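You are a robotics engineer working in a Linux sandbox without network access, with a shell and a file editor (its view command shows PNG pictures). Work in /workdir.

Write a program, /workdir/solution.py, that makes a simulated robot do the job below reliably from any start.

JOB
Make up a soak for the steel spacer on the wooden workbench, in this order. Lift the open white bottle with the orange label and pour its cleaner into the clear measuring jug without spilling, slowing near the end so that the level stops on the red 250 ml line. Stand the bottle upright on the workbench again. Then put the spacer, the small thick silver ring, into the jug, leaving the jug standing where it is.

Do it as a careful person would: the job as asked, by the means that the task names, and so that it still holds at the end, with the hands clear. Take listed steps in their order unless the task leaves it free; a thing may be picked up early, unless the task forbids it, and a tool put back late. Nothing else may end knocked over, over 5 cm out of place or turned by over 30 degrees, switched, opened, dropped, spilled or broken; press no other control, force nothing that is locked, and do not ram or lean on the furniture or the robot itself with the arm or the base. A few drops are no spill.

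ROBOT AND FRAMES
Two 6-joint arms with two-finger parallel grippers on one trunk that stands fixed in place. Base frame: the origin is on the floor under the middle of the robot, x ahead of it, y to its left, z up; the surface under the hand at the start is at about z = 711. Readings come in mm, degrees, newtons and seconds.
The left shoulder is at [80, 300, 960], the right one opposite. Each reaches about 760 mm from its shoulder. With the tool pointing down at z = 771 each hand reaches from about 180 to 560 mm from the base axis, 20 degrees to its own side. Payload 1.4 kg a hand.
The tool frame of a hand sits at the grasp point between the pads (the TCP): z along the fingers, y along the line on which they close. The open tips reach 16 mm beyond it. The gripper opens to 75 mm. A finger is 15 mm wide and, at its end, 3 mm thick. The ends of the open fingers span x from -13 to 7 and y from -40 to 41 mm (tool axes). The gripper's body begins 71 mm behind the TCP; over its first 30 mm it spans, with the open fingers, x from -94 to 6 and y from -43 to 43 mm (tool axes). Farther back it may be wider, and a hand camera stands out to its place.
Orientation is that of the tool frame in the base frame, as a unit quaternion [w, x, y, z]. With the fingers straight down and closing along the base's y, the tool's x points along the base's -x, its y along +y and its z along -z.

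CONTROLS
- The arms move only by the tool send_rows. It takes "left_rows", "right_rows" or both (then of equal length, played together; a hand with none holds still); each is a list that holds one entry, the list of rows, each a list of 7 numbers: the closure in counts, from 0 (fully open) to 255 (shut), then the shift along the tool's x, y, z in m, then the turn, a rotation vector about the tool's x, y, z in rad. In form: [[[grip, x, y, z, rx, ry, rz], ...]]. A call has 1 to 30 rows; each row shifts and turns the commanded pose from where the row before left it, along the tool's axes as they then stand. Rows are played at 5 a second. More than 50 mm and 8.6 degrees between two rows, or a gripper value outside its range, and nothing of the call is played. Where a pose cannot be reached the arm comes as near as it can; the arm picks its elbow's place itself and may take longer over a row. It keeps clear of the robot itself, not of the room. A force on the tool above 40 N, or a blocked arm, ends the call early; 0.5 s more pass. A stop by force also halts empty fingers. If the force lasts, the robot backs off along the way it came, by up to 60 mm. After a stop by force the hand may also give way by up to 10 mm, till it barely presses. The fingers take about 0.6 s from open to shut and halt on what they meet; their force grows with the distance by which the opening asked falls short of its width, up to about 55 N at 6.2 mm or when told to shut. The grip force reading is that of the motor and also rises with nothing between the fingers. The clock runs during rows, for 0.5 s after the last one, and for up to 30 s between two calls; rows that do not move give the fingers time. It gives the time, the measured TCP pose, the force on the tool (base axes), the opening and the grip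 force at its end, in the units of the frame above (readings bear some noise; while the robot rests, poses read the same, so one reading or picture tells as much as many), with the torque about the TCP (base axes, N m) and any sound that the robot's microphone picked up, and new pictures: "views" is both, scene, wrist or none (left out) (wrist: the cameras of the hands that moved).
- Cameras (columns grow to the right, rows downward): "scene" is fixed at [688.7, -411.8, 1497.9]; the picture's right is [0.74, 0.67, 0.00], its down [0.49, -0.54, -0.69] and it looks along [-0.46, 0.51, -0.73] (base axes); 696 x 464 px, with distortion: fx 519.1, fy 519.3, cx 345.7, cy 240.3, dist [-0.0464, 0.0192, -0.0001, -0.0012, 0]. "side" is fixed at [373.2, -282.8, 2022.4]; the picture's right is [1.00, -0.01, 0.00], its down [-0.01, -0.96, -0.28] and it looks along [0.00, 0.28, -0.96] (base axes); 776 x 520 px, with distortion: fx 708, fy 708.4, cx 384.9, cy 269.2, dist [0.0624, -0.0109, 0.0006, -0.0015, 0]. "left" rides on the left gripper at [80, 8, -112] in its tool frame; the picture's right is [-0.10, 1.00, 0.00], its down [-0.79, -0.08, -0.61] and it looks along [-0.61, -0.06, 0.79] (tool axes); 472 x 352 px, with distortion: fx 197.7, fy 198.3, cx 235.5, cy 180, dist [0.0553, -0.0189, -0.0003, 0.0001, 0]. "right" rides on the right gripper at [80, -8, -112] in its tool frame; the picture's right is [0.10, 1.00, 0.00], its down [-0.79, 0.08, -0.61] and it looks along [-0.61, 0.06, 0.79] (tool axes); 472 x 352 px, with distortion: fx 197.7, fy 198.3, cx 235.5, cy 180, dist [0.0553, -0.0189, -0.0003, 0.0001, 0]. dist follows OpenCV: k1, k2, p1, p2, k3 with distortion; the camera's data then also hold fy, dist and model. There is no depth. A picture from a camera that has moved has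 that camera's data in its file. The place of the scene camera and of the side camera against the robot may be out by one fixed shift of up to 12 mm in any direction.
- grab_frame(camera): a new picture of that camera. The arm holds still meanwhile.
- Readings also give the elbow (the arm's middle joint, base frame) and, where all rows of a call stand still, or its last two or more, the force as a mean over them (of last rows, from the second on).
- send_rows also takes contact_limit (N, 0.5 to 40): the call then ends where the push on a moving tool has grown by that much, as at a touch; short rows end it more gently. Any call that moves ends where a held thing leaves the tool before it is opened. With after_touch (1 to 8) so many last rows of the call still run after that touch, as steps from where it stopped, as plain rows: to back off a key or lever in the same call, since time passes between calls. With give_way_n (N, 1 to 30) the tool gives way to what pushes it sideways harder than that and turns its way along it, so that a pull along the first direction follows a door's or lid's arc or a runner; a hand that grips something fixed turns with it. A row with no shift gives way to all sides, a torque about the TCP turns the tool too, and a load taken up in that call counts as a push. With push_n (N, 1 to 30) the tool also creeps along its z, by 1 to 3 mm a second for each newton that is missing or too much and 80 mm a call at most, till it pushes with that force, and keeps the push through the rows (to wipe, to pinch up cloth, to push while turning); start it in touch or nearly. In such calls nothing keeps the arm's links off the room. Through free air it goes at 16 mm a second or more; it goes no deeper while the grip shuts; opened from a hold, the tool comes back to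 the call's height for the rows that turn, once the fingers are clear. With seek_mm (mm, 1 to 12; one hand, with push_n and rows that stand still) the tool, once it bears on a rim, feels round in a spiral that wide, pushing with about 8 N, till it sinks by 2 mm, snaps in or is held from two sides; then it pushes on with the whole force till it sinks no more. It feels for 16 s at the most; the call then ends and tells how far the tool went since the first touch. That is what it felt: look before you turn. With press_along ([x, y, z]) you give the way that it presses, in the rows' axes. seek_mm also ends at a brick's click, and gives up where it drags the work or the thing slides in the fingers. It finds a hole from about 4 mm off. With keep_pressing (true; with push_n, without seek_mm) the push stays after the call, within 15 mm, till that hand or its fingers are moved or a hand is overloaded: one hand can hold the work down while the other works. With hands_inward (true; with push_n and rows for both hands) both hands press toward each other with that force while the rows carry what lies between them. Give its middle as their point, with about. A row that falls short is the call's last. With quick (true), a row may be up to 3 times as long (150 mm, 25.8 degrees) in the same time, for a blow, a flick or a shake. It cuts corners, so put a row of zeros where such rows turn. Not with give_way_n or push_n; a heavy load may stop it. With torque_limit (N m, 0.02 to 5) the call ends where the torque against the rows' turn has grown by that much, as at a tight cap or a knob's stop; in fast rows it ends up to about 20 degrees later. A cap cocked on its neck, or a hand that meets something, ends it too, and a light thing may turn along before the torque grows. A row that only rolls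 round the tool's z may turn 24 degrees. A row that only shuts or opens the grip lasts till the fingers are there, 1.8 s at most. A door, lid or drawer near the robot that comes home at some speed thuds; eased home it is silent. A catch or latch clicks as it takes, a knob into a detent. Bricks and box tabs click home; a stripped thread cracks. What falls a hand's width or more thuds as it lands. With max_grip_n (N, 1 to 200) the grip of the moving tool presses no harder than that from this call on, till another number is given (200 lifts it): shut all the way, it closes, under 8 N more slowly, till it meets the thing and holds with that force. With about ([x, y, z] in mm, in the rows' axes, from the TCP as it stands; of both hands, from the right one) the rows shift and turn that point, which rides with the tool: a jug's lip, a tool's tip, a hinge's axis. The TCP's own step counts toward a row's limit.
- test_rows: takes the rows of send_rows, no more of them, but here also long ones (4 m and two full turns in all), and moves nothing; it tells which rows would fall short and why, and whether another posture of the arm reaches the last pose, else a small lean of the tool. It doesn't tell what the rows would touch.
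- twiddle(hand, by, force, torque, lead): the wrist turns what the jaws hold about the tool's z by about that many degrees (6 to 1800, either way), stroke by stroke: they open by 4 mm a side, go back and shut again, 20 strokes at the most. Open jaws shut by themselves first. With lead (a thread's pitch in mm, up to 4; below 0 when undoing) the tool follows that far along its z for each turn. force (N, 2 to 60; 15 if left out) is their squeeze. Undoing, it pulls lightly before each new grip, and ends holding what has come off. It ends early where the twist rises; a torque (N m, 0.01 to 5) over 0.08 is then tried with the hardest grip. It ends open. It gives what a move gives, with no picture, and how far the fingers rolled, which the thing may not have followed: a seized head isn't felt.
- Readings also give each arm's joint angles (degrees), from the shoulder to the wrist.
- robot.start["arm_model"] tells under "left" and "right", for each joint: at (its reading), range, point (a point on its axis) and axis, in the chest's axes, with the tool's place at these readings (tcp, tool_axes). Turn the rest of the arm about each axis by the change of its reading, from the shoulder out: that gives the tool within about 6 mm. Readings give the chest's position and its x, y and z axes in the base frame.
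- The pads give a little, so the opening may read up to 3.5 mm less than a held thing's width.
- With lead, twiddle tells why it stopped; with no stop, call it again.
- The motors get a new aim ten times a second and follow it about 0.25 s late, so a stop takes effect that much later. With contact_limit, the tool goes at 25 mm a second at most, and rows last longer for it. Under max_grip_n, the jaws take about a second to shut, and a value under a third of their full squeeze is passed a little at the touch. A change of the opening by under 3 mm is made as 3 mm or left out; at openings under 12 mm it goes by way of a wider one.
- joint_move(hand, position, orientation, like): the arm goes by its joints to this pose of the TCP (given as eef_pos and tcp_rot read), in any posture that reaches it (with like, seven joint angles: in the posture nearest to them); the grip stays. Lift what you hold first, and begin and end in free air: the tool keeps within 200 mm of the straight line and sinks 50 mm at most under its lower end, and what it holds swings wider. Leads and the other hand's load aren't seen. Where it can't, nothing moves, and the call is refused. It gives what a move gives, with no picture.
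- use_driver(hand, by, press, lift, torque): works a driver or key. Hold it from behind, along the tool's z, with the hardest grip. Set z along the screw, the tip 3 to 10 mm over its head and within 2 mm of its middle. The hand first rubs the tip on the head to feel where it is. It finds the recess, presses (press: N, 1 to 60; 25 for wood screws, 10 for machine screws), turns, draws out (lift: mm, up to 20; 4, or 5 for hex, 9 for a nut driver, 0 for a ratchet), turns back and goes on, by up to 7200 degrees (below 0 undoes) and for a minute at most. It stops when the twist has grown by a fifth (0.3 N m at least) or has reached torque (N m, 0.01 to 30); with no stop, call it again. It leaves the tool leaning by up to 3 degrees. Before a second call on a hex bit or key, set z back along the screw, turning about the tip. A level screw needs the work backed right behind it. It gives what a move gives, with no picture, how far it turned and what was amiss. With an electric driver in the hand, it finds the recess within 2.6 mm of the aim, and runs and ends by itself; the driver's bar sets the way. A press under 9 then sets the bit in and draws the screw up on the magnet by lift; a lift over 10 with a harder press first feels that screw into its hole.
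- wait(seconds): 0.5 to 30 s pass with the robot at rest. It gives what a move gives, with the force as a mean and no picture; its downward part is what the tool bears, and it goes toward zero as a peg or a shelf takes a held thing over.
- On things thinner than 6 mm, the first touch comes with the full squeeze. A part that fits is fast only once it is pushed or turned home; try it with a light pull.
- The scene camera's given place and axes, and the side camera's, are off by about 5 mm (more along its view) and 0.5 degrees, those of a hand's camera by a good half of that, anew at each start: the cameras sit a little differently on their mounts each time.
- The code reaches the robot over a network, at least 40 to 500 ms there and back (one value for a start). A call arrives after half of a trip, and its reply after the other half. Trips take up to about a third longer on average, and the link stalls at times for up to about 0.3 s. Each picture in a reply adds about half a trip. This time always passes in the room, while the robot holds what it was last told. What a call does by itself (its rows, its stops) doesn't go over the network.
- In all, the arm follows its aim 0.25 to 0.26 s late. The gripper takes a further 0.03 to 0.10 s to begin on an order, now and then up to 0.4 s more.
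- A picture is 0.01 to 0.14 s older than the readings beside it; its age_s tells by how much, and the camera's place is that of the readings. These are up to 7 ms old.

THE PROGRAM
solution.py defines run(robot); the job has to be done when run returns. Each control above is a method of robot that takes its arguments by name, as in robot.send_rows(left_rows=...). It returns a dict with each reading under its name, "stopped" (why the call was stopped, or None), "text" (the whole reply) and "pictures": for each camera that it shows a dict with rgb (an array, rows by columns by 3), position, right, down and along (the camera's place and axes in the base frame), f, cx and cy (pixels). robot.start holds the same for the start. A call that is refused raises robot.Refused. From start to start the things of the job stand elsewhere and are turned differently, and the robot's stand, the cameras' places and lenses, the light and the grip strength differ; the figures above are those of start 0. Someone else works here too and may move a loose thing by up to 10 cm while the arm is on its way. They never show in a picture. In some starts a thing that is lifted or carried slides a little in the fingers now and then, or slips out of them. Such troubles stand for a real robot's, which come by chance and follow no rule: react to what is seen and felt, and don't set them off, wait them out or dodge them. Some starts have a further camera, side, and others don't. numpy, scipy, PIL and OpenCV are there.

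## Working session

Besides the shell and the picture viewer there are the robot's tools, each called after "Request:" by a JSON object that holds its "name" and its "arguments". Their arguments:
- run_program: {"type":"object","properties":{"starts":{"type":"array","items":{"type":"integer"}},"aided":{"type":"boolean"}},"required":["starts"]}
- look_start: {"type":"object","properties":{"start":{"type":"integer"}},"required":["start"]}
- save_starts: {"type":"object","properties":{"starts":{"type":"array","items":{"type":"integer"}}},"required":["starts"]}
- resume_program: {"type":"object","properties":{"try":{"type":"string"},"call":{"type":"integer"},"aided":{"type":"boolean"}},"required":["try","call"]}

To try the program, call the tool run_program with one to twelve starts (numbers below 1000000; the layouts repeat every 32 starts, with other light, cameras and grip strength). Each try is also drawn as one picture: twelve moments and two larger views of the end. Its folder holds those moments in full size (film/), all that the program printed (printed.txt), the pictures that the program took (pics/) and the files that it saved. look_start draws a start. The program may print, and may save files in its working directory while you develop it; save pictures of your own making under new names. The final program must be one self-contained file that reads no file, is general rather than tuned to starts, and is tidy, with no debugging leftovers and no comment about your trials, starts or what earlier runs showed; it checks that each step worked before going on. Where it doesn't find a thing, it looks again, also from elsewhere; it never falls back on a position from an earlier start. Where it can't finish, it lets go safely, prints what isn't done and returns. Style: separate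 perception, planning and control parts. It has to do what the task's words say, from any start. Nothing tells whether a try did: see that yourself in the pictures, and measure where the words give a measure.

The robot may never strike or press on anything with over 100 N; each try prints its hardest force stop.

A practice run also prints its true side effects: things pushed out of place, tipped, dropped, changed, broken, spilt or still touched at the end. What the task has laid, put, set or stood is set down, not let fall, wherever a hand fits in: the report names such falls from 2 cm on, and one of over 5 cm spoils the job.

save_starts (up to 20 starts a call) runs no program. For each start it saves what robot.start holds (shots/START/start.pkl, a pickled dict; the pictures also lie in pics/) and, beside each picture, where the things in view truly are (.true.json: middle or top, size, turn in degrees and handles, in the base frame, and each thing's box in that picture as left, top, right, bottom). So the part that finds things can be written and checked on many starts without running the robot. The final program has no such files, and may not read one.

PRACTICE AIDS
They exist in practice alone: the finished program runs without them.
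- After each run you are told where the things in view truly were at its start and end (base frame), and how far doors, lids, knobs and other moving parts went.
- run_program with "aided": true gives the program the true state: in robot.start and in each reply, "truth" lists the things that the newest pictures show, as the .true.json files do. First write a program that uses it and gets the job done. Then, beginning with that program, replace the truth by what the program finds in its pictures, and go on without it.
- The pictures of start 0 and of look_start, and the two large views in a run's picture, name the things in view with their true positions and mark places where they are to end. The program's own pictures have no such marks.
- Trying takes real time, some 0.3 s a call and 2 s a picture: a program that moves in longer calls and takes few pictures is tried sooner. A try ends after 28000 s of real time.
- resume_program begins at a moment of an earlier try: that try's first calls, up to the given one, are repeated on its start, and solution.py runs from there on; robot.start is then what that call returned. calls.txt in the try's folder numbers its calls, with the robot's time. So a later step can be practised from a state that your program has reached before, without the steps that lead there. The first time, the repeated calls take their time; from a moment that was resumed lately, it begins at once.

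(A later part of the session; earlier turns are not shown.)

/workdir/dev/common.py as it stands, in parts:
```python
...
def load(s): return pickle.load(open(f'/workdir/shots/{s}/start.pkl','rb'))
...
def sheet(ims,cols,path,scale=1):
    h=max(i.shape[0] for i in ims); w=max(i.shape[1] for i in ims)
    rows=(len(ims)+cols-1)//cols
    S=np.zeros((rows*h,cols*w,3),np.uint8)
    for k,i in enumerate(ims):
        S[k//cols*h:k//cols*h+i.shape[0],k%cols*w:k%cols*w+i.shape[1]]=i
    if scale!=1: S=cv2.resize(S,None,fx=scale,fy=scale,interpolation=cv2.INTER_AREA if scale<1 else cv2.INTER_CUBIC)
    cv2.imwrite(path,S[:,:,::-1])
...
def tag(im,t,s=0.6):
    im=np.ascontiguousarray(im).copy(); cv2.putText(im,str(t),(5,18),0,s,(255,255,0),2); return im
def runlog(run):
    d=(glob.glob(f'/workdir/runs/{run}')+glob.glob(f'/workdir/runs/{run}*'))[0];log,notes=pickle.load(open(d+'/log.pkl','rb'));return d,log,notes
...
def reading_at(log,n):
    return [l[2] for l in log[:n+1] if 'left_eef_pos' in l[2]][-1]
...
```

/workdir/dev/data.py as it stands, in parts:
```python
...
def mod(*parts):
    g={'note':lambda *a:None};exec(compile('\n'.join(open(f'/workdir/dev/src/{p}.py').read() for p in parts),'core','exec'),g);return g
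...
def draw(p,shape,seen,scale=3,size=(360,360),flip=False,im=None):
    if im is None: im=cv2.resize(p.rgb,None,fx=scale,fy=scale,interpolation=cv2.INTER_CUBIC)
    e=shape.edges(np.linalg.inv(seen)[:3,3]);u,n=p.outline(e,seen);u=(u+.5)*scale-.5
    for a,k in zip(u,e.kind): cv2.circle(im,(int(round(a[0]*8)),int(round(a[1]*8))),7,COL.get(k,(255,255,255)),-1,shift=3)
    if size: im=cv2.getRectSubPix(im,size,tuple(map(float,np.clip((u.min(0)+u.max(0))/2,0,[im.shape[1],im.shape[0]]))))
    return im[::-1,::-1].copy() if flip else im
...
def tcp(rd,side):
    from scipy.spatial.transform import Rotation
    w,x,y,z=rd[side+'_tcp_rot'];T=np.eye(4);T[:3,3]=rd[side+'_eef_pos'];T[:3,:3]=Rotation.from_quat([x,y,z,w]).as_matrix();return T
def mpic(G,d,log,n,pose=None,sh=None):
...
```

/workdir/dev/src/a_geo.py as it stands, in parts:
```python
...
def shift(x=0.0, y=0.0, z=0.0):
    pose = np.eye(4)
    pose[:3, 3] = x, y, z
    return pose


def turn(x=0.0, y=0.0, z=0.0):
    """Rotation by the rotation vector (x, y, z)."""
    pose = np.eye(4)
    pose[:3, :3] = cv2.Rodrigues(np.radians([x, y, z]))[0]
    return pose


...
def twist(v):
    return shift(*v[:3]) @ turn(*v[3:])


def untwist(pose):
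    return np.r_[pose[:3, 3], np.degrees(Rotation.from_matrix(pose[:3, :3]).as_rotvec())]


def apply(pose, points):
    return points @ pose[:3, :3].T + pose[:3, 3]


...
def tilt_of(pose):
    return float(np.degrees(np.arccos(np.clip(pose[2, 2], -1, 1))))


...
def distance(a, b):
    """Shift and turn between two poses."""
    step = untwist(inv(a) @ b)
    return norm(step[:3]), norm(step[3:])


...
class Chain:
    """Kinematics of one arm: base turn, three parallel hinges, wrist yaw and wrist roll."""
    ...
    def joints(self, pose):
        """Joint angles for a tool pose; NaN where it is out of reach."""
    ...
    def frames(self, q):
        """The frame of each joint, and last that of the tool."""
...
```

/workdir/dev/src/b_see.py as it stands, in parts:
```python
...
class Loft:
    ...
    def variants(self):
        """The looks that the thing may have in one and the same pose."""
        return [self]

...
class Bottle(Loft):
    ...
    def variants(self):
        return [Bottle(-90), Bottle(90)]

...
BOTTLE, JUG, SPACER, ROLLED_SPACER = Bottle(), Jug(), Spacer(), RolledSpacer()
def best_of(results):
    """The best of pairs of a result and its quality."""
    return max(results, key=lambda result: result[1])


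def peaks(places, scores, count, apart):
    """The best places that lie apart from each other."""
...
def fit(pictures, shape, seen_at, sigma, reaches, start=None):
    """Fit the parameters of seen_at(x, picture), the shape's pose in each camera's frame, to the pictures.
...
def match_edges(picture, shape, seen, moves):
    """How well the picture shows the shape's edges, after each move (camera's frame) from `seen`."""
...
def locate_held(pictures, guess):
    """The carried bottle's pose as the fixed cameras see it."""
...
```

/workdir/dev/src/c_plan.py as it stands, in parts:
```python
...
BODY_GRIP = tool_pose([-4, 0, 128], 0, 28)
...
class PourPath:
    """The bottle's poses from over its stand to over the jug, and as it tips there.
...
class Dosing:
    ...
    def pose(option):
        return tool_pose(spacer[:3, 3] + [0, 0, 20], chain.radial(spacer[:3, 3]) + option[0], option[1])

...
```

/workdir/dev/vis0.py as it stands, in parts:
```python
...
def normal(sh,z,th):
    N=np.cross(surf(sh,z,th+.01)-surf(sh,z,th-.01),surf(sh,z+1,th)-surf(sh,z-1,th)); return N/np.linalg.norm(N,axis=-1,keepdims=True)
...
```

```bash
cd /workdir/dev; cat > t62.py <<'E'
from data import *;G=mod('a_geo','b_see','c_plan');globals().update(G)
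import glob
def gaps(run,side='right'):
    d,log,notes=runlog(run);C=tcp(log[0][2],side);out=[];T=C
    for i,(n,kw,r) in enumerate(log):
        if n=='send_rows' and side+'_rows' in kw:
            for row in kw[side+'_rows'][0]: C=C@twist(np.r_[np.array(row[1:4])*1000,np.degrees(row[4:])])
            T0=T;T=tcp(r,side);out.append((i,max(distance(C,T)[1],distance(C,T0)[1] if len(kw[side+'_rows'][0])<3 else 0),tilt_of(T@inv(BODY_GRIP)),r['right_grip_width']))
            if r['stopped']: break
    return np.array([o for o in out if 54<o[3]<66]).reshape(-1,4)
R=[]
for run in sorted(sum((glob.glob('../runs/%s_*'%a) for a in sys.argv[1].split(',')),[])):
    g=gaps(run)
    R.append([g[(g[:,2]>=a)&(g[:,2]<b),1].max(initial=0) for a,b in((0,25),(25,70),(70,120))])
R=np.array(R)
for k in range(3): print(np.sort(R[:,k])[::-1][:14])
E
OMP_NUM_THREADS=1 python t62.py 019,021,022,023
```

```text
[10.2  9.8  9.7  9.7  8.8  8.7  8.4  8.4  8.2  8.1  8.1  8.   8.   8. ]
[14.9 12.8 12.8 12.5 12.3 11.8 11.7 11.7 11.7 11.5 11.5 11.4 11.4 11.3]
[10.7 10.3 10.1  9.9  9.5  9.5  9.5  9.5  9.4  9.4  9.4  9.3  9.3  9.2]
```

```bash
cd /workdir/dev; cat > t63.py <<'E'
from data import *;G=mod('a_geo','b_see','c_plan');globals().update(G)
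import time
ims=[]
for run in sys.argv[1].split(','):
    d,log,notes=runlog(run);last=None
    for n in notes:
        if n[1]=='held' and n[0]!=last and n[3]<float(sys.argv[2]):
            last=n[0];seen,q,pred,cams=n[2:6]
            ps=[mpic(G,d,log,n[0]-len(cams)+1+k,c) for k,c in enumerate(cams)]
            g=BODY_GRIP;t=time.process_time();R=[locate_held(ps,pred@g@turn(y=a)@inv(g)) for a in(0,-10,10,-20,20,-30,30)]
            b=best_of(R)
            print(run,n[0],'t%d q%.2f'%(tilt_of(pred),q),np.array([100*r[1] for r in R]).round(),untwist(inv(pred@g)@b[0]@g),'%.1fs'%(time.process_time()-t))
            for p in ps: ims.append(tag(draw(p,BOTTLE,inv(p.pose)@b[0],2,(300,300)),run[-3:]+' %d'%n[0]))
        elif n[1]=='held': last=n[0]
sheet(ims[:16],4,'../v/a.png')
E
OMP_NUM_THREADS=1 python t63.py 021_start105,021_start103,023_start119,024_start105,024_start116,024_start106 0.35
```

```text
021_start105 76 t40 q0.22 [22. 13. 32. 15. 31. 10. 18.] [ 20.8 -17.   -8.4   2.5  13.9  -0.2] 4.3s
021_start105 95 t61 q0.23 [23. 22. 23. 13. 25. 14. 21.] [  1.8 -14.6   1.8   1.1  22.6  -5.3] 4.3s
021_start103 179 t3 q0.31 [31. 30. 30. 25. 24. 16. 23.] [ 2.  -2.1 -2.2 -0.1 -1.2  0.5] 4.3s
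021_start103 183 t0 q0.33 [33. 31. 29. 26. 20. 13. 16.] [2.8 3.7 0.9 2.3 2.1 0. ] 4.4s
023_start119 175 t1 q0.25 [25. 23. 25. 21. 24. 20.  7.] [ 1.2  3.5 -0.1 -0.2  0.7  0.5] 2.3s
023_start119 177 t0 q0.27 [27. 25. 27. 22. 27. 21. 33.] [ 0.6 -8.6 -1.2 -1.7 29.2  4.7] 2.3s
024_start105 73 t41 q0.18 [18. 25. 16. 32. 15. 24. 13.] [ -3.3  20.5  -3.7  -1.  -17.4  -2.6] 6.8s
024_start105 82 t20 q0.30 [30. 39. 37. 42. 32. 47. 23.] [ -3.4   2.2  -3.3   4.9 -22.5   4.3] 7.2s
024_start105 86 t15 q0.23 [23. 57. 32. 57. 30. 41. 23.] [  1.5  -0.3   9.5   1.3 -14.5   2.4] 7.0s
024_start116 79 t41 q0.28 [28. 15. 36. 12. 39.  9. 23.] [-3.   7.6 14.9 -1.5 18.6  1.2] 5.4s
024_start116 82 t42 q0.30 [30. 24. 32. 14. 24. 12. 16.] [-8.4  3.8  7.8 -1.8  9.8 -4.1] 4.6s
024_start116 181 t12 q0.33 [33. 27. 48. 19. 56. 18. 56.] [-0.5 -5.   9.6  1.7 20.8  0.7] 4.6s
024_start106 73 t41 q0.26 [26. 59. 13. 56. 10. 14.  9.] [ -2.9   2.3   6.5  -0.  -11.3   1.6] 4.7s
024_start106 175 t5 q0.33 [33. 56. 24. 37. 17. 24. 18.] [ -3.    2.3   9.    2.5 -11.3   3.1] 6.9s
```

View /workdir/v/a.png

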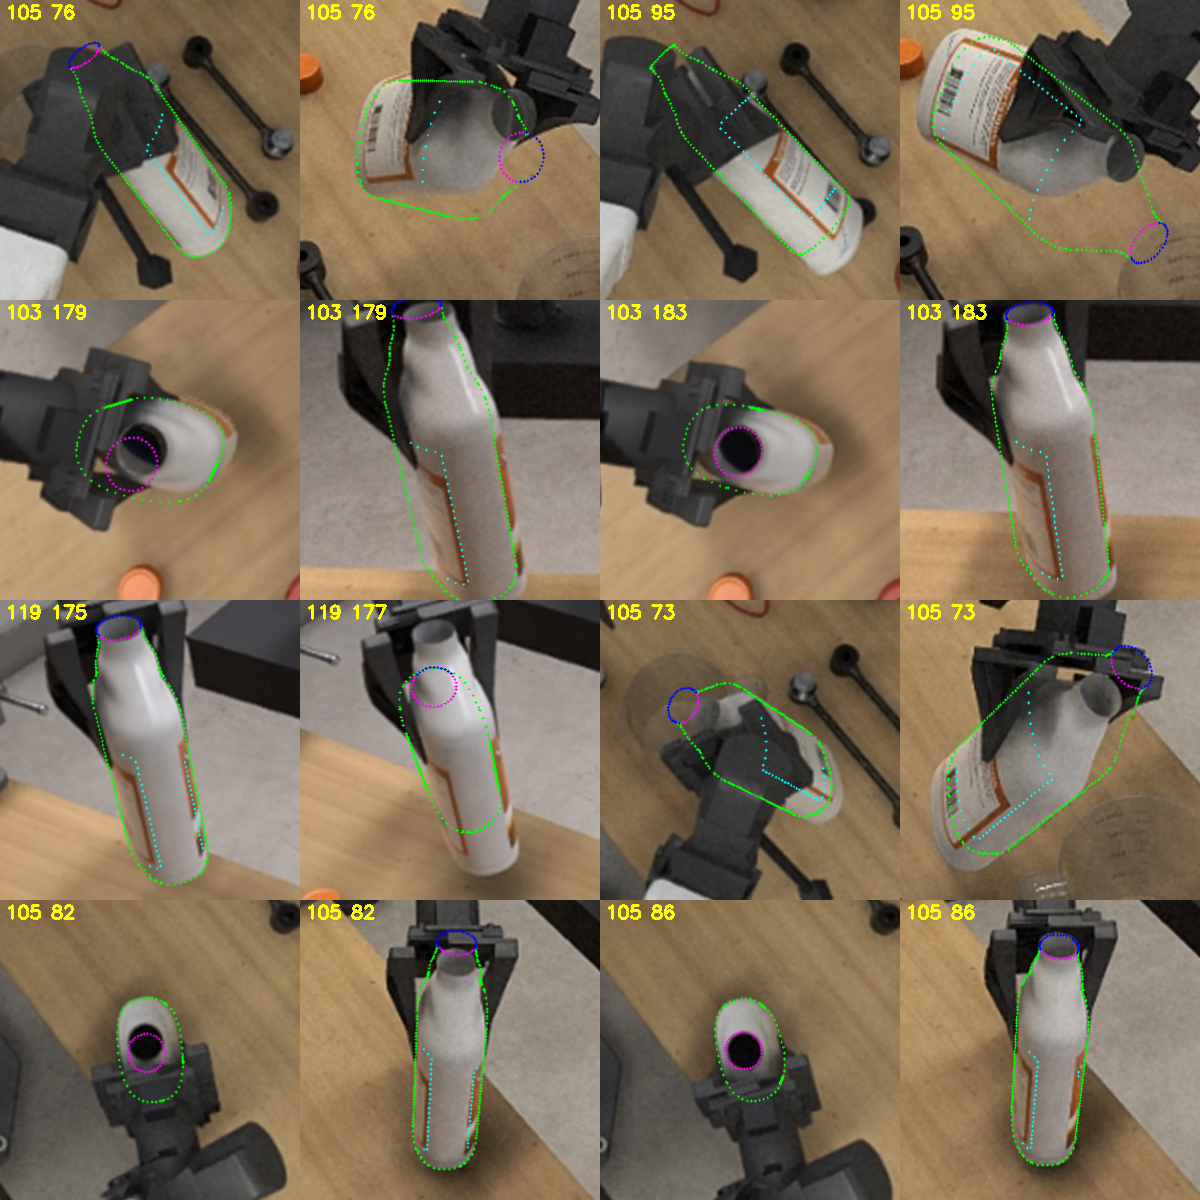

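```bash
cd /workdir/dev; cat > t64.py <<'E'
from data import *;G=mod('a_geo','b_see','c_plan');globals().update(G)
for run in sys.argv[1].split(','):
    d,log,notes=runlog(run);print(run);first=True;k=0
    for i,(n,kw,r) in enumerate(log):
        t=[t for t in r.get('truth') or [] if t['name']=='bath cleaner bottle']
        rd=reading_at(log,i)
        if t and 54<rd['right_grip_width']<66:
            if first: print(t[0]);first=False
            T=tcp(rd,'right');c=apply(inv(T@inv(BODY_GRIP)),np.array(t[0]['centre'],float))
            k+=1
            if k<40 and log[i-1][0]!='grab_frame': print(i,rd['clock'],'centre in nominal bottle frame',c,'tilt %.0f'%tilt_of(T@inv(BODY_GRIP)),rd['right_grip_width'],t[0]['centre'],T[:3,3])
E
OMP_NUM_THREADS=1 python t64.py 024_start105,024_start106,024_start111,024_start116 | cut -c1-250
```

```text
024_start105
{'name': 'bath cleaner bottle', 'centre': [346.0, -276.0, 836.0], 'size': [100.0, 62.0, 248.0], 'yaw': -130.0, 'tilt': 1, 'foot_top_z': [711.0, 961.0]}
51 69.2 centre in nominal bottle frame [ 13.1   2.3 119.7] tilt 8 59.4 [346.0, -276.0, 836.0] [ 336.7 -289.8  845.5]
54 74.0 centre in nominal bottle frame [ 13.1   2.2 119.8] tilt 8 59.4 [346.0, -276.0, 836.0] [ 336.6 -289.7  845.4]
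57 76.6 centre in nominal bottle frame [ 13.1   2.2 119.8] tilt 8 59.4 [346.0, -276.0, 836.0] [ 336.6 -289.7  845.4]
61 80.0 centre in nominal bottle frame [ 13.1   2.  119.8] tilt 9 59.4 [346.0, -276.0, 836.0] [ 336.5 -289.6  845.4]
62 80.9 centre in nominal bottle frame [ 13.1   2.  119.8] tilt 9 59.4 [346.0, -276.0, 836.0] [ 336.5 -289.6  845.4]
63 80.9 centre in nominal bottle frame [ 13.1   2.  119.8] tilt 9 59.4 [346.0, -276.0, 836.0] [ 336.5 -289.6  845.4]
68 86.8 centre in nominal bottle frame [ 10.3   1.6 116.6] tilt 9 59.4 [335.0, -270.0, 905.0] [ 326.7 -280.7  917.4]
69 87.7 centre in nominal bottle frame [ 10.8   2.  116.7] tilt 9 59.4 [335.0, -270.0, 905.0] [ 326.7 -281.4  917.3]
70 94.5 centre in nominal bottle frame [  2.4   7.5 105.9] tilt 39 59.4 [477.0, -65.0, 894.0] [469.6 -63.1 917. ]
71 95.4 centre in nominal bottle frame [  2.3   7.1 105.8] tilt 39 59.4 [477.0, -65.0, 894.0] [469.3 -62.9 916.8]
72 95.4 centre in nominal bottle frame [  2.3   7.1 105.8] tilt 39 59.4 [477.0, -65.0, 894.0] [469.3 -62.9 916.8]
75 102.3 centre in nominal bottle frame [  2.8   4.9 107.8] tilt 36 59.4 [452.0, -77.0, 861.0] [446.3 -74.1 881.9]
76 104.5 centre in nominal bottle frame [  4.    6.6 105.9] tilt 53 59.1 [537.0, 6.0, 819.0] [527.6  13.1 840.4]
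77 106.3 centre in nominal bottle frame [  3.2   6.5 106.2] tilt 53 59.1 [535.0, 5.0, 819.0] [526.1  12.7 839.7]
78 112.0 centre in nominal bottle frame [  6.4   1.9 114.2] tilt 12 59.1 [367.0, -194.0, 894.0] [ 362.  -201.3  909. ]
79 114.2 centre in nominal bottle frame [  9.    2.4 117.6] tilt 12 59.1 [369.0, -228.0, 837.0] [ 363.  -239.   848.3]
80 116.7 centre in nominal bottle frame [  8.2   1.7 116.3] tilt 14 59.1 [369.0, -224.0, 840.0] [ 362.9 -234.1  852.2]
81 116.7 centre in nominal bottle frame [  7.7   2.6 116.5] tilt 14 59.1 [368.0, -224.0, 840.0] [ 362.9 -234.1  852.2]
84 120.5 centre in nominal bottle frame [  7.8  -0.  118.7] tilt 16 59.1 [369.0, -221.0, 837.0] [ 362.1 -231.7  845. ]
85 120.5 centre in nominal bottle frame [  7.8  -0.  118.7] tilt 16 59.1 [369.0, -221.0, 837.0] [ 362.1 -231.7  845. ]
88 125.3 centre in nominal bottle frame [  7.2   2.5 117.3] tilt 20 59.1 [382.0, -223.0, 839.0] [ 377.1 -231.4  851.4]
024_start106
{'name': 'bath cleaner bottle', 'centre': [498.0, -85.0, 836.0], 'size': [100.0, 62.0, 248.0], 'yaw': 57.0, 'tilt': 1, 'foot_top_z': [711.0, 961.0]}
52 70.8 centre in nominal bottle frame [ -3.1   1.7 129.9] tilt 2 59.1 [498.0, -85.0, 836.0] [498.9 -86.7 834.1]
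55 75.2 centre in nominal bottle frame [ -3.3   1.7 129.9] tilt 2 59.1 [498.0, -85.0, 836.0] [499.  -86.6 834.1]
58 77.3 centre in nominal bottle frame [ -3.3   1.7 129.9] tilt 2 59.1 [498.0, -85.0, 836.0] [499.  -86.6 834.1]
62 80.1 centre in nominal bottle frame [ -2.8   0.8 129.9] tilt 2 59.1 [499.0, -85.0, 836.0] [499.  -86.5 834.1]
63 80.1 centre in nominal bottle frame [ -2.8   0.8 129.9] tilt 2 59.1 [499.0, -85.0, 836.0] [499.  -86.5 834.1]
68 86.5 centre in nominal bottle frame [ -2.1   2.  125.3] tilt 4 59.1 [496.0, -76.0, 968.0] [496.8 -78.6 970.8]
69 87.5 centre in nominal bottle frame [ -2.    1.9 125.5] tilt 4 59.1 [496.0, -76.0, 968.0] [496.7 -78.6 970.6]
70 93.3 centre in nominal bottle frame [ -2.    2.4 126.3] tilt 35 59.1 [541.0, -19.0, 926.0] [541.4 -20.5 929.2]
71 94.2 centre in nominal bottle frame [ -1.4   2.6 126.5] tilt 36 59.1 [541.0, -18.0, 926.0] [541.3 -20.2 929.3]
72 94.2 centre in nominal bottle frame [ -1.4   2.6 126.5] tilt 36 59.1 [541.0, -18.0, 926.0] [541.3 -20.2 929.3]
75 96.7 centre in nominal bottle frame [ -0.7   2.8 125.8] tilt 40 59.1 [544.0, -23.0, 929.0] [544.  -25.  933.4]
77 98.0 centre in nominal bottle frame [ -0.8   2.3 125.8] tilt 42 59.1 [545.0, -24.0, 927.0] [544.6 -25.6 931.2]
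79 99.3 centre in nominal bottle frame [ -0.7   3.1 125.8] tilt 45 59.1 [545.0, -26.0, 924.0] [545.1 -27.7 928.7]
81 100.6 centre in nominal bottle frame [ -0.3   3.1 125.6] tilt 48 59.1 [545.0, -27.0, 917.0] [544.8 -28.6 922.1]
83 101.9 centre in nominal bottle frame [ -1.1   2.3 125.5] tilt 51 59.1 [546.0, -30.0, 916.0] [545.5 -30.6 920.4]
85 103.2 centre in nominal bottle frame [ -0.4   2.4 124.7] tilt 54 59.1 [546.0, -31.0, 913.0] [544.9 -31.3 918.3]
87 104.5 centre in nominal bottle frame [ -1.1   2.2 125.1] tilt 57 59.1 [546.0, -32.0, 912.0] [545.1 -31.9 916.6]
89 105.7 centre in nominal bottle frame [ -0.5   2.8 125.4] tilt 59 59.1 [545.0, -32.0, 908.0] [544.3 -32.3 913.1]
024_start111
{'name': 'bath cleaner bottle', 'centre': [415.0, -268.0, 836.0], 'size': [100.0, 62.0, 248.0], 'yaw': 53.0, 'tilt': 2, 'foot_top_z': [710.0, 962.0]}
52 74.3 centre in nominal bottle frame [ -1.7   1.1 128.1] tilt 3 59.3 [415.0, -268.0, 836.0] [ 414.6 -270.5  836. ]
55 79.2 centre in nominal bottle frame [ -1.8   1.  128.1] tilt 3 59.3 [415.0, -268.0, 836.0] [ 414.6 -270.4  836. ]
58 81.6 centre in nominal bottle frame [ -1.9   1.1 128.1] tilt 3 59.3 [415.0, -268.0, 836.0] [ 414.7 -270.4  836. ]
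62 84.7 centre in nominal bottle frame [ -1.9   1.1 128.1] tilt 3 59.3 [415.0, -268.0, 836.0] [ 414.7 -270.3  836. ]
63 84.7 centre in nominal bottle frame [ -1.9   1.1 128.1] tilt 3 59.3 [415.0, -268.0, 836.0] [ 414.7 -270.3  836. ]
68 90.4 centre in nominal bottle frame [ -1.8   1.9 126.7] tilt 4 59.3 [394.0, -259.0, 905.0] [ 394.4 -261.9  906.4]
69 91.3 centre in nominal bottle frame [ -2.    1.8 126.8] tilt 4 59.3 [394.0, -259.0, 905.0] [ 394.4 -261.6  906.3]
70 98.0 centre in nominal bottle frame [  0.5   2.9 124.3] tilt 57 59.3 [492.0, -128.0, 906.0] [ 492.1 -127.9  912.5]
71 99.1 centre in nominal bottle frame [  0.7   3.8 123.6] tilt 60 59.3 [490.0, -115.0, 916.0] [ 490.5 -114.2  923.4]
72 100.0 centre in nominal bottle frame [  1.3   3.8 124.3] tilt 60 59.3 [491.0, -114.0, 918.0] [ 491.2 -114.1  925.5]
73 100.0 centre in nominal bottle frame [  1.3   3.8 124.3] tilt 60 59.3 [491.0, -114.0, 918.0] [ 491.2 -114.1  925.5]
76 104.8 centre in nominal bottle frame [ -0.4   4.2 126.8] tilt 44 59.3 [485.0, -122.0, 927.0] [ 486.3 -124.9  931.7]
79 112.0 centre in nominal bottle frame [ -1.2   1.8 116.6] tilt 4 59.0 [405.0, -282.0, 980.0] [ 405.8 -284.8  991.5]
80 114.1 centre in nominal bottle frame [ -0.5   1.5 116.9] tilt 11 59.0 [395.0, -260.0, 902.0] [ 395.6 -262.1  913.5]
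81 115.2 centre in nominal bottle frame [ -1.5   0.9 117.7] tilt 10 59.0 [398.0, -261.0, 904.0] [ 398.4 -262.1  914.6]
82 115.2 centre in nominal bottle frame [ -1.5   0.9 117.7] tilt 10 59.0 [398.0, -261.0, 904.0] [ 398.4 -262.1  914.6]
85 119.0 centre in nominal bottle frame [ -1.1   1.5 117.1] tilt 15 59.0 [393.0, -260.0, 868.0] [ 394.2 -261.   879.3]
86 119.0 centre in nominal bottle frame [ -1.1   1.5 117.1] tilt 15 59.0 [393.0, -260.0, 868.0] [ 394.2 -261.   879.3]
89 121.5 centre in nominal bottle frame [ -0.3   2.6 117.7] tilt 13 59.0 [382.0, -264.0, 859.0] [ 383.  -266.3  870. ]
024_start116
{'name': 'bath cleaner bottle', 'centre': [443.0, -299.0, 835.0], 'size': [100.0, 62.0, 248.0], 'yaw': 46.0, 'tilt': 1, 'foot_top_z': [711.0, 960.0]}
56 76.5 centre in nominal bottle frame [ -2.    1.4 134.4] tilt 4 58.9 [443.0, -299.0, 835.0] [ 442.4 -301.7  828.7]
59 81.2 centre in nominal bottle frame [ -2.    1.4 134.4] tilt 4 58.8 [443.0, -299.0, 835.0] [ 442.4 -301.7  828.7]
62 83.7 centre in nominal bottle frame [ -2.1   1.4 134.4] tilt 4 58.8 [443.0, -299.0, 835.0] [ 442.4 -301.6  828.7]
66 86.9 centre in nominal bottle frame [ -2.    1.3 134.4] tilt 4 58.8 [443.0, -299.0, 835.0] [ 442.3 -301.6  828.7]
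67 87.8 centre in nominal bottle frame [ -2.    1.3 134.4] tilt 4 58.8 [443.0, -299.0, 835.0] [ 442.3 -301.6  828.7]
68 87.8 centre in nominal bottle frame [ -2.    1.3 134.4] tilt 4 58.8 [443.0, -299.0, 835.0] [ 442.3 -301.6  828.7]
73 93.7 centre in nominal bottle frame [ -3.2   1.4 132.8] tilt 4 58.8 [442.0, -299.0, 904.0] [ 442.2 -300.7  899.2]
74 94.6 centre in nominal bottle frame [ -3.7   1.1 133.4] tilt 4 58.8 [442.0, -299.0, 905.0] [ 442.3 -300.2  899.6]
75 101.4 centre in nominal bottle frame [  1.8   2.8 125.2] tilt 57 58.8 [493.0, -131.0, 896.0] [ 492.2 -132.2  902.9]
76 102.5 centre in nominal bottle frame [  2.3   3.3 125. ] tilt 60 58.8 [491.0, -113.0, 910.0] [ 490.3 -113.9  917.6]
77 103.4 centre in nominal bottle frame [  2.3   3.1 124.9] tilt 60 58.8 [491.0, -113.0, 910.0] [ 490.2 -113.8  917.6]
78 103.4 centre in nominal bottle frame [  2.3   3.1 124.9] tilt 60 58.8 [491.0, -113.0, 910.0] [ 490.2 -113.8  917.6]
81 106.3 centre in nominal bottle frame [  2.9   4.8 127.3] tilt 55 58.9 [493.0, -110.0, 907.0] [ 493.3 -114.2  914.3]
84 109.0 centre in nominal bottle frame [  1.3   4.2 128.5] tilt 52 58.9 [489.0, -116.0, 915.0] [ 489.6 -120.5  920. ]
87 111.5 centre in nominal bottle frame [  0.8   3.9 129. ] tilt 48 58.9 [490.0, -120.0, 925.0] [ 490.8 -124.8  928.9]
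89 113.0 centre in nominal bottle frame [ -0.6   2.8 126.8] tilt 51 58.9 [490.0, -126.0, 922.0] [ 490.1 -127.9  926.2]
91 114.6 centre in nominal bottle frame [ -0.    1.8 127.2] tilt 53 58.9 [494.0, -126.0, 926.0] [ 492.9 -128.2  929.7]
93 116.0 centre in nominal bottle frame [ -0.    2.3 127.3] tilt 56 58.9 [494.0, -126.0, 920.0] [ 493.2 -128.2  924. ]
```

```bash
cd /workdir/dev; cat > t65.py <<'E'
from data import *;G=mod('a_geo','b_see','c_plan');globals().update(G)
rng=np.random.default_rng(0);ims=[]
for run,call,sw in(('021_start105',76,0),('021_start105',95,0),('024_start105',73,-22)):
    d,log,notes=runlog(run);n=[n for n in notes if n[1]=='held' and n[0]==call][0];seen,q,pred,cams=n[2:6]
    ps=[mpic(G,d,log,n[0]-len(cams)+1+k,c) for k,c in enumerate(cams)];g=BODY_GRIP;pred=pred@g@turn(y=sw)@inv(g);c=shift(z=128)
    R=[locate_held(ps,pred@c@twist(np.r_[rng.normal(0,12,3),rng.normal(0,4,3)])@inv(c)) for _ in range(16)]
    R.sort(key=lambda r:-r[1])
    for r in R[:4]: print(run,call,'%.2f'%r[1],untwist(inv(pred@c)@r[0]@c),'world',(r[0]@c-pred@c)[:3,3])
    for p in ps: ims+=[tag(draw(p,BOTTLE,inv(p.pose)@T,2,(300,300)),t) for T,t in((pred,'pred'),(R[0][0],'best'))]
sheet(ims,4,'../v/a.png')
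E
OMP_NUM_THREADS=1 python t65.py
```

```text
021_start105 76 0.44 [-32.2 -21.7  -9.5   0.7   5.6  -1.9] world [  1.8 -36.   17.3]
021_start105 76 0.35 [-28.9 -22.5 -21.6   3.8   1.4   0.7] world [  7.  -41.3   7.1]
021_start105 76 0.33 [-30.1 -22.9  10.4   1.1   5.7  -2.1] world [ -0.7 -22.7  32. ]
021_start105 76 0.24 [-27.1 -21.9 -15.6   6.   -4.8   0.2] world [  6.1 -36.2  10.6]
021_start105 95 0.39 [-26.2 -25.3 -27.8   5.3   1.1   0.4] world [ 11.  -40.2  19. ]
021_start105 95 0.31 [ -3.2 -11.7 -29.    9.2  -5.2  -5.1] world [ 15.4 -27.2  -4. ]
021_start105 95 0.31 [ -5.3 -12.1 -40.3   3.4   4.6  -3. ] world [ 17.8 -37.7  -7.8]
021_start105 95 0.30 [ -3.5 -11.  -40.4   2.3   6.2  -2.4] world [ 18.1 -36.7  -9.6]
024_start105 73 0.57 [ -0.4  17.3 -29.7  -0.3   5.5   2. ] world [ -2.1  -4.2 -34.1]
024_start105 73 0.47 [ -1.9  19.5 -24.3  -1.    5.    2.5] world [ -6.7  -3.2 -30.4]
024_start105 73 0.46 [ -1.9  19.4 -23.9  -0.9   5.    2.5] world [ -6.8  -3.1 -29.9]
024_start105 73 0.46 [ -2.1  20.  -23.7  -1.3   4.9   2.4] world [ -7.4  -3.  -30. ]
```

View /workdir/v/a.png

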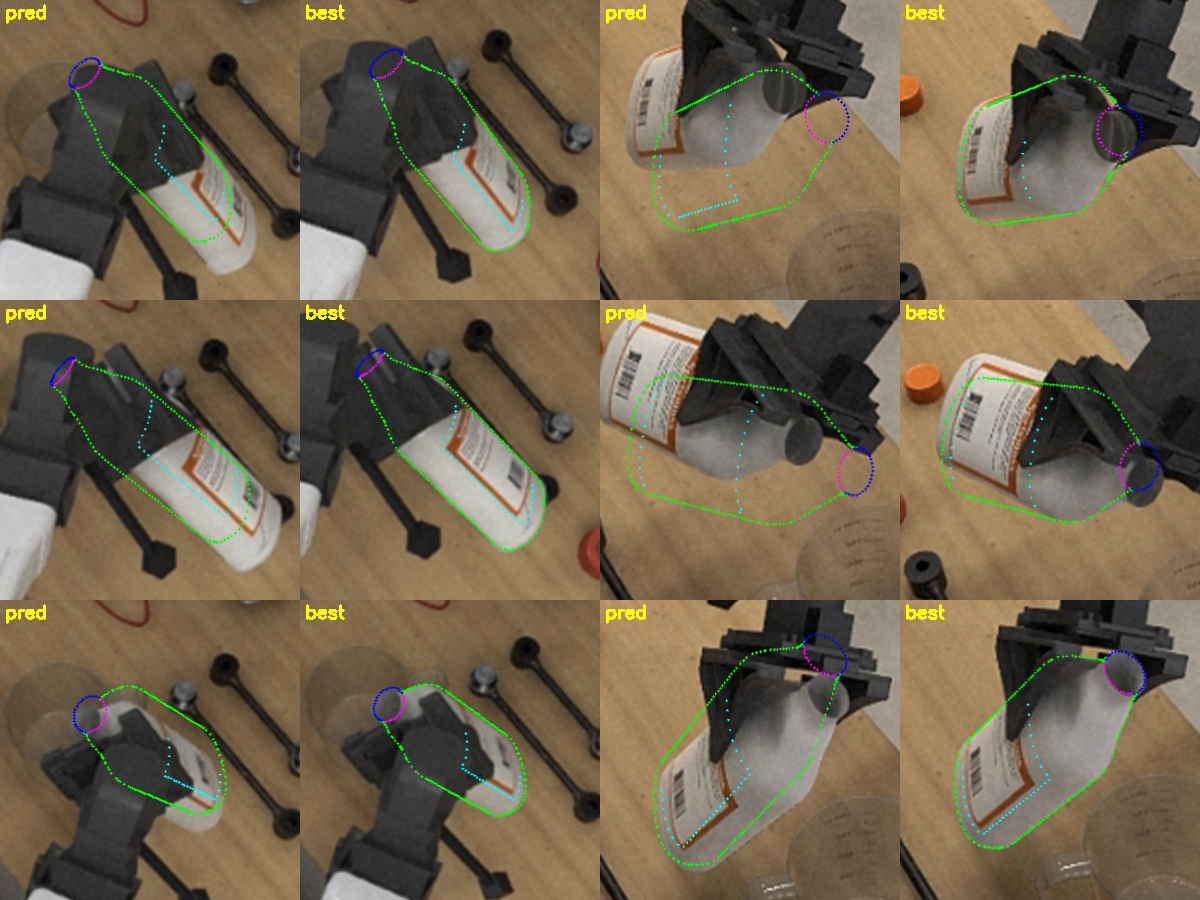

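```bash
cd /workdir/dev; cat > t66.py <<'E'
from data import *;G=mod('a_geo','b_see','c_plan');globals().update(G)
import glob
ch=Chain('right');c=shift(z=128);rows=[];K=np.radians([80, 80, 80, 10, 10, 10])
for run in sorted(sum((glob.glob('../runs/%s_*'%a) for a in '018,019,020,021,022,023'.split(',')),[])):
    try: d,log,notes=runlog(run)
    except: continue
    H=[n for n in notes if n[1]=='held']
    if not H or len(H[0])<6 or tilt_of(H[0][4])<30: continue
    n=H[0];seen,q,pred,cams=n[2:6]
    if len(cams)<2 or q<0.4:
        if run.endswith('021_start105'): seen=pred@c@twist(np.array([-32.2,-21.7,-9.5,0.7,5.6,-1.9]))@inv(c)
        else: continue
    body=[m for m in notes if m[1]=='body' and m[0]<n[0]][-1];T0=tcp(reading_at(log,body[0]),'right');T=tcp(reading_at(log,n[0]),'right')
    A=[m for m in notes if m[1]=='look' and m[2]=='bottle' and m[0]<body[0]][-1][4]
    stand=pred@inv(A)@T0@inv(T)@A;Hh=inv(T0)@A
    rows.append((run[8:],seen,stand,A,T0,T,Hh))
pickle.dump(rows,open('aim.pkl','wb'))
def mA(stand,A,T0,T,H): return stand@inv(A)@T@H
def mB(stand,A,T0,T,H): return T@inv(T0)@stand
def mC(stand,A,T0,T,H):
    R=np.eye(4);R[:3,:3]=(stand@inv(A))[:3,:3];p=(stand@inv(H)-T0)[:3,3]
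    return shift(*T[:3,3]+p)@R@shift(*-T[:3,3])@T@H
def mB2(stand,A,T0,T,H):
    true0=stand@inv(H);E=inv(T0)@true0;E[:3,3]=0
    return shift(*(true0-T0)[:3,3])@T@E@H
def mD(stand,A,T0,T,H): return ch.frames(ch.joints(T)+ch.joints(stand@inv(H))-ch.joints(T0))[-1]@H
def mN(stand,A,T0,T,H): return T@H
def mS(stand,A,T0,T,H): return shift(*(stand@inv(H)-T0)[:3,3])@T@H
for m in(mA,mB,mB2,mC,mD,mN,mS):
    E=np.array([np.r_[(r[1]@c-m(*r[2:])@c)[:3,3],untwist(r[1]@inv(m(*r[2:])))[3:],norm((r[1]@PourPath.LIP-m(*r[2:])@PourPath.LIP)[:3,3])] for r in rows])
    print(m.__name__,'mean',E.mean(0),'sd',E.std(0),'max mm',np.sort(norm(E[:,:3],axis=1))[-4:],'deg',np.sort(norm(E[:,3:6],axis=1))[-4:],'lip',np.sort(E[:,6])[-3:])
print(len(rows))
for r in rows: print(r[0],'dq0',ch.joints(r[2]@inv(r[6]))-ch.joints(r[4]),'dq1',ch.joints(r[1]@inv(r[6]))-ch.joints(r[5]))
E
OMP_NUM_THREADS=1 python t66.py
```

```text
mA mean [-2.  -0.7 -6.1 -0.5  0.5  0.2 15.9] sd [10.7  8.6  7.5  1.3  1.7  1.6  9. ] max mm [27.5 29.  36.  40. ] deg [4.1 4.5 4.6 6. ] lip [33.7 36.  39.9]
mB mean [-0.8 -1.4 -4.8 -0.8  0.7  0.1  9. ] sd [2.1 3.4 5.5 1.2 0.9 1.6 3.8] max mm [13.4 14.7 15.8 16.4] deg [3.6 3.9 5.  5.6] lip [14.4 17.3 17.5]
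mB2 mean [-0.7 -1.5 -5.8 -0.8  0.7  0.1  9.3] sd [2.  5.8 4.6 1.2 0.9 1.6 4.8] max mm [13.8 14.  16.2 28.1] deg [3.6 3.9 5.  5.6] lip [16.8 17.2 26. ]
mC mean [-0.7 -1.5 -5.8 -0.5  0.5  0.2  9.4] sd [2.  5.9 4.6 1.3 1.7 1.6 4.8] max mm [13.8 14.1 16.  28.4] deg [4.1 4.5 4.6 6. ] lip [16.7 19.5 26. ]
mD mean [-0.9 -3.2 -5.3 -1.1  0.8  0.3 12.8] sd [4.  7.7 6.8 3.1 1.2 2.6 8.1] max mm [18.9 20.9 23.4 23.4] deg [ 8.5  8.6  9.1 14.3] lip [25.6 27.9 41.7]
mN mean [-0.4 -0.1 -6.  -0.2  0.6 -0.2 12.7] sd [6.2 7.9 6.7 1.9 2.4 2.2 6.3] max mm [15.9 17.6 19.8 42. ] deg [ 4.9  6.3  6.6 10. ] lip [18.5 20.2 40.1]
mS mean [-0.7 -1.5 -5.8 -0.2  0.6 -0.2  8.8] sd [2.  5.9 4.6 1.9 2.4 2.2 4.9] max mm [13.7 14.1 16.1 28.3] deg [ 4.9  6.3  6.6 10. ] lip [15.1 15.2 28.9]
35
018_start15 dq0 [-1.6 -2.5  3.6 -3.5  3.5 -0.1] dq1 [ 1.1 -1.9  2.6 -2.7 -0.1  2.6]
018_start16 dq0 [-0.6  2.3 -2.4  1.8  1.1 -1.6] dq1 [-1.9  1.4 -0.8  1.3  2.3 -2.5]
018_start17 dq0 [ 0.4  1.6 -0.  -0.2 -0.8 -2. ] dq1 [-0.1  1.3 -0.6  2.3 -0.4 -3.2]
018_start18 dq0 [ 2.4 -1.1  0.5 -2.8 -3.4  3.8] dq1 [ 2.1  1.4 -1.5 -1.9 -2.8  3.7]
018_start19 dq0 [-0.9  0.5 -1.3  2.7  1.6 -0.3] dq1 [-0.7  1.5 -2.8  4.4  2.1 -0.2]
018_start20 dq0 [-2.  -1.3 -1.6  2.6  3.6 -3.2] dq1 [-1.5 -0.5  0.4 -0.5  3.4 -2.4]
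018_start21 dq0 [ 0.8  0.9  0.4 -2.   0.4  4.4] dq1 [ 0.2  1.5  0.4 -0.3  0.1  1. ]
018_start22 dq0 [-1.8 -2.2  4.8 -8.3 -1.7  9.6] dq1 [-0.9 -1.9  3.2 -1.6  0.2  3.6]
018_start24 dq0 [ 1.1  3.2 -2.8 -1.4 -0.7 -2.7] dq1 [ 0.2  3.3 -3.4  0.3 -1.2 -4.1]
019_start19 dq0 [-1.   1.9 -1.4  2.4  1.8 -1.4] dq1 [-0.9  1.2 -1.   2.8  1.9 -1.3]
019_start21 dq0 [ 0.9  1.   0.3 -1.8  0.3  4.4] dq1 [-0.   1.6 -0.4  0.9  0.6  1.1]
019_start27 dq0 [-1.1 -1.4  2.6 -0.7  1.3 -6.8] dq1 [ 0.1 -0.8  0.2  1.5  0.4 -4.4]
019_start28 dq0 [-0.8 -0.2 -1.5  2.   2.9 -4.5] dq1 [-0.2  1.6 -1.7  0.4  1.  -2.7]
019_start29 dq0 [-1.1 -1.4  2.3  1.   0.5 -4. ] dq1 [ 0.9 -1.9  3.8 -1.1 -1.1 -1.2]
019_start30 dq0 [ 0.8 -0.   0.7 -2.2 -0.8  4.4] dq1 [ 0.4  0.7  0.3 -0.9 -1.1  3.3]
019_start31 dq0 [ 1.9 -0.9  3.6 -8.9 -5.3 10.1] dq1 [ 0.2  1.   3.  -5.5 -1.5  2.3]
019_start33 dq0 [ 2.4  1.5  0.6 -5.3 -3.3  2.5] dq1 [ 0.7  1.7 -2.1  1.1 -2.5 -0.4]
019_start34 dq0 [ 1.4 -2.1  2.4 -2.9  0.2 -0. ] dq1 [ 0.9 -1.9  2.5 -1.6  1.8 -1.1]
019_start35 dq0 [-1.8 -0.9  0.8  0.3  1.6 -1.2] dq1 [-0.9 -1.   2.  -0.4  1.7 -2. ]
021_start100 dq0 [ 3.  -1.   3.  -7.3 -8.5  5.9] dq1 [ 2.4  0.1  3.4 -7.2 -7.2  2.8]
021_start102 dq0 [-0.1  1.1 -0.2  0.7  0.7 -4.4] dq1 [-0.2  1.8 -2.5  3.7 -0.1 -3.1]
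021_start103 dq0 [-0.8  1.7 -3.7  2.9  0.5  2.7] dq1 [-2.2  0.9 -1.   0.5  2.   1.9]
021_start105 dq0 [-0.7  7.4 -7.2 15.5 -0.6 -9.8] dq1 [-4.2  2.9 -3.5 10.2  3.4 -0.3]
021_start30 dq0 [ 0.5 -0.9  0.3 -0.1 -0.3  2.9] dq1 [ 1.   0.3 -0.2  0.2 -1.4  3.3]
021_start34 dq0 [ 1.1 -1.5  3.  -3.9  0.2  0.1] dq1 [ 0.5 -0.8  0.6  0.   1.7  0.3]
022_start101 dq0 [ 0.6  2.4 -4.3  3.8  1.7 -2.2] dq1 [-0.7  4.6 -4.7  2.3  1.6 -2.5]
022_start104 dq0 [ 0.4  0.6  0.5 -2.5  0.4  3.1] dq1 [-0.3  0.9 -1.   0.4  1.4  1.5]
022_start106 dq0 [ 0.8 -1.1  2.  -3.1  0.1  1.6] dq1 [ 1.2 -1.   1.6 -2.5 -0.6  2.8]
022_start107 dq0 [ 2.3  2.6 -1.7 -2.8 -2.   2. ] dq1 [ 0.6  3.3 -2.8  1.5 -0.8 -2.2]
022_start108 dq0 [  0.9  -0.4   3.1 -10.3  -4.1   8.2] dq1 [ 0.9  0.8  2.5 -6.2 -4.3  2.1]
022_start109 dq0 [-0.5  2.1 -3.6  3.1  1.1  3. ] dq1 [-1.5  3.  -2.6  2.   1.6  2. ]
022_start110 dq0 [-2.1 -0.4 -1.6  5.   2.5 -0.5] dq1 [-1.2 -0.   0.4  0.9  1.6  2.1]
022_start111 dq0 [-1.4 -3.4  4.5 -2.6  1.5 -0. ] dq1 [ 1.7 -3.3  8.3 -9.9 -3.3  4.6]
022_start112 dq0 [ 1.9 -0.3  0.5 -1.6 -1.3  2.5] dq1 [ 0.8  1.8 -0.8  1.  -1.2 -0.5]
022_start113 dq0 [ 2.8 -1.2  3.8 -7.9 -2.4  5.3] dq1 [ 1.6  0.7  1.7 -1.1 -2.4 -1.1]
```

```bash
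cd /workdir/dev; cat > t67.py <<'E'
from data import *;G=mod('a_geo','b_see','c_plan');globals().update(G)
import glob
rows=[];c=shift(z=128)
for run in sorted(sum((glob.glob('../runs/%s_*'%a) for a in '018,019,021,022,023'.split(',')),[])):
    d,log,notes=runlog(run);H=[n for n in notes if n[1]=='held' and len(n)>5]
    if not H or tilt_of(H[0][4])<30 or run.endswith('023_start116'): continue
    n=H[0];pred=n[4]
    body=[m for m in notes if m[1]=='body' and m[0]<n[0]][-1];T0=tcp(reading_at(log,body[0]),'right');T=tcp(reading_at(log,n[0]),'right')
    A=[m for m in notes if m[1]=='look' and m[2]=='bottle' and m[0]<body[0]][-1][4]
    stand=pred@inv(A)@T0@inv(T)@A;taken=inv(T0)@stand;last=-99
    for n in H:
        if any(m[1]=='body' and body[0]<m[0]<n[0] for m in notes): break
        t=tilt_of(n[4])
        if abs(t-last)<10: continue
        last=t;rows.append((run[8:],n[0],tcp(reading_at(log,n[0]),'right')@taken,n[2],n[3],n[5]))
pickle.dump(rows,open('held.pkl','wb'));print(len(rows))
for a,b in((0,25),(25,50),(50,70),(70,100)):
    R=[r for r in rows if a<=tilt_of(r[3])<b and r[4]>0.4 and len(r[5])==2]
    E=np.array([np.r_[(r[3]@c-r[2]@c)[:3,3],untwist(r[3]@inv(r[2]))[3:],norm((r[3]@PourPath.LIP-r[2]@PourPath.LIP)[:3,3])] for r in R])
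    print(a,len(R),'mean',E.mean(0),'sd',E.std(0),'max mm',np.sort(norm(E[:,:3],axis=1))[-3:],'deg',np.sort(norm(E[:,3:6],axis=1))[-3:],'lip',np.sort(E[:,6])[-3:])
E
OMP_NUM_THREADS=1 python t67.py
```

```text
176
0 34 mean [ 0.2  0.5 -3.8  0.3  0.4 -0.5  5.3] sd [1.7 1.9 3.5 0.8 1.  2.5 3. ] max mm [ 9.9 11.5 15.9] deg [5.6 5.9 6. ] lip [ 9.9 10.  15.8]
25 35 mean [-0.8 -1.1 -4.5 -0.6  0.6 -0.1  8.7] sd [2.2 2.9 5.5 1.3 1.1 1.7 3.6] max mm [13.4 14.7 15.8] deg [5.  5.6 5.8] lip [14.1 14.4 17.5]
50 36 mean [ 0.2 -0.7 -4.4 -0.5  0.8  0.4 10.6] sd [2.8 4.3 6.8 2.2 1.6 1.9 4.4] max mm [17.9 18.  18.2] deg [6.4 6.6 7.6] lip [16.9 18.1 20.9]
70 35 mean [ 1.3  0.  -5.  -1.   1.4  0.7 11.9] sd [3.6 5.5 7.3 2.2 2.2 1.8 4.9] max mm [20.1 21.1 21.8] deg [5.9 6.4 6.9] lip [19.4 20.6 24. ]
```

```bash
cd /workdir/dev; cat > t68.py <<'E'
from data import *;G=mod('a_geo','b_see','c_plan');globals().update(G)
import time
rows=pickle.load(open('held.pkl','rb'))
def lh(pictures, guess, sigma, reaches=(6,4,3,2,2), count=4):
    shifts = 4.0 * (np.indices((11,11,13)).reshape(3, -1).T - [5,5,7])
    scores = np.zeros(len(shifts))
    for picture in pictures:
        moves = np.tile(np.eye(4), (len(shifts), 1, 1))
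        moves[:, :3, 3] = shifts @ picture.pose[:3, :3]
        scores += np.max([match_edges(picture, variant, inv(picture.pose) @ guess, moves) for variant in BOTTLE.variants()], 0)
    starts = peaks(shifts, scores * np.exp(-0.5 * (norm(shifts,axis=1) / 30) ** 2), count, 10)
    middle = apply(guess, np.array([0, 0, BOTTLE.TOP / 2]))
    def lies_at(x):
        return shift(*middle) @ twist(x) @ shift(*-middle) @ guess
    x, quality = best_of(fit(pictures, variant, lambda x, p: inv(p.pose) @ lies_at(x), sigma,
                             reaches, np.r_[start, 0, 0, 0]) for start in starts for variant in BOTTLE.variants())
    return lies_at(x), quality
V={'a':lambda ps,g:lh(ps,g,[6,6,8,2.5,2.5,2.5]),'b':lambda ps,g:lh(ps,g,[6,6,8,2.5,2.5,2.5],(9,7,5,4,3,2,2)),'c':lambda ps,g:lh(ps,g,[4,4,6,2,2,2],(9,7,5,4,3,2,2))}
out={};cache={}
for run,call,prior,ref,q,cams in rows[int(sys.argv[1])::2]:
    d,log,notes=cache.get(run) or cache.setdefault(run,runlog(run))
    ps=[mpic(G,d,log,call-len(cams)+1+k,c) for k,c in enumerate(cams)]
    for v,f in V.items():
        out[run,call,v,2]=f(ps,prior) if len(ps)==2 else None;out[run,call,v,1]=f(ps[-1:],prior)
pickle.dump(out,open('lh%s.pkl'%sys.argv[1],'wb'))
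E
cat > t69.py <<'E'
from data import *;G=mod('a_geo','b_see','c_plan');globals().update(G)
rows=pickle.load(open('held.pkl','rb'));out={**pickle.load(open('lh0.pkl','rb')),**pickle.load(open('lh1.pkl','rb'))};L=PourPath.LIP
V=sorted({k[2] for k in out})
for v in V:
  for nc in(2,1):
    E=[];low=[]
    for run,call,prior,ref,q,cams in rows:
        r=out[run,call,v,nc]
        if r is None: continue
        if r[1]<0.36: low.append('%s:%d t%d %.2f'%(run[2:3]+run[9:],call,tilt_of(prior),r[1]))
        if len(cams)<2: continue
        ref=best_of([(ref,q)]+[out[run,call,u,2] for u in V])[0]
        E.append([norm((r[0]@L-ref@L)[:2,3]),abs((r[0]@L-ref@L)[2,3]),distance(r[0],ref)[1],r[1]])
    E=np.array(E);print(v,nc,'mean',E.mean(0)*[1,1,1,100],'worst xy',np.sort(E[:,0])[-4:],'z',np.sort(E[:,1])[-4:],'deg',np.sort(E[:,2])[-3:],len(low),low[:7])
E
(OMP_NUM_THREADS=1 python t68.py 0 & OMP_NUM_THREADS=1 python t68.py 1; wait); OMP_NUM_THREADS=1 python t69.py
```

```text
a 2 mean [ 0.3  0.5  0.3 55.1] worst xy [2.2 4.7 5.2 5.3] z [ 3.5  5.1  9.2 11.8] deg [3.4 6.7 6.9] 3 ['823:73 t40 0.32', '823:201 t2 0.35', '1103:179 t3 0.33']
a 1 mean [ 4.   4.   2.1 51.6] worst xy [12.5 12.6 14.  14.2] z [14.2 14.3 14.7 18.5] deg [7.5 8.5 8.9] 17 ['817:170 t4 0.33', '818:192 t3 0.23', '823:73 t40 0.02', '823:201 t2 0.13', '930:229 t1 0.34', '1100:171 t5 0.36', '1103:179 t3 0.29']
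b 2 mean [ 0.3  0.5  0.3 55.1] worst xy [2.1 3.2 4.6 5.3] z [ 3.6  5.   9.2 14.2] deg [3.4 5.2 5.4] 3 ['823:73 t40 0.32', '823:201 t2 0.35', '1103:179 t3 0.28']
b 1 mean [ 3.9  4.   2.1 51.6] worst xy [12.9 13.6 14.  14.2] z [14.3 14.7 15.3 18.4] deg [7.5 8.5 8.9] 17 ['817:170 t4 0.32', '818:192 t3 0.23', '823:73 t40 0.02', '823:201 t2 0.13', '930:229 t1 0.34', '1100:171 t5 0.36', '1103:179 t3 0.27']
c 2 mean [ 0.3  0.5  0.4 55. ] worst xy [2.8 3.4 4.8 5.3] z [ 3.3  5.1  9.9 10.1] deg [3.4 5.  5.5] 3 ['823:73 t40 0.32', '823:201 t2 0.35', '1103:179 t3 0.28']
c 1 mean [ 3.5  3.5  1.9 51. ] worst xy [10.7 12.8 12.9 13.1] z [12.8 13.5 13.6 16.8] deg [6.2 7.9 8.5] 17 ['817:170 t4 0.33', '818:192 t3 0.24', '823:73 t40 0.02', '823:201 t2 0.12', '930:229 t1 0.34', '1100:171 t5 0.33', '1103:179 t3 0.27']
```

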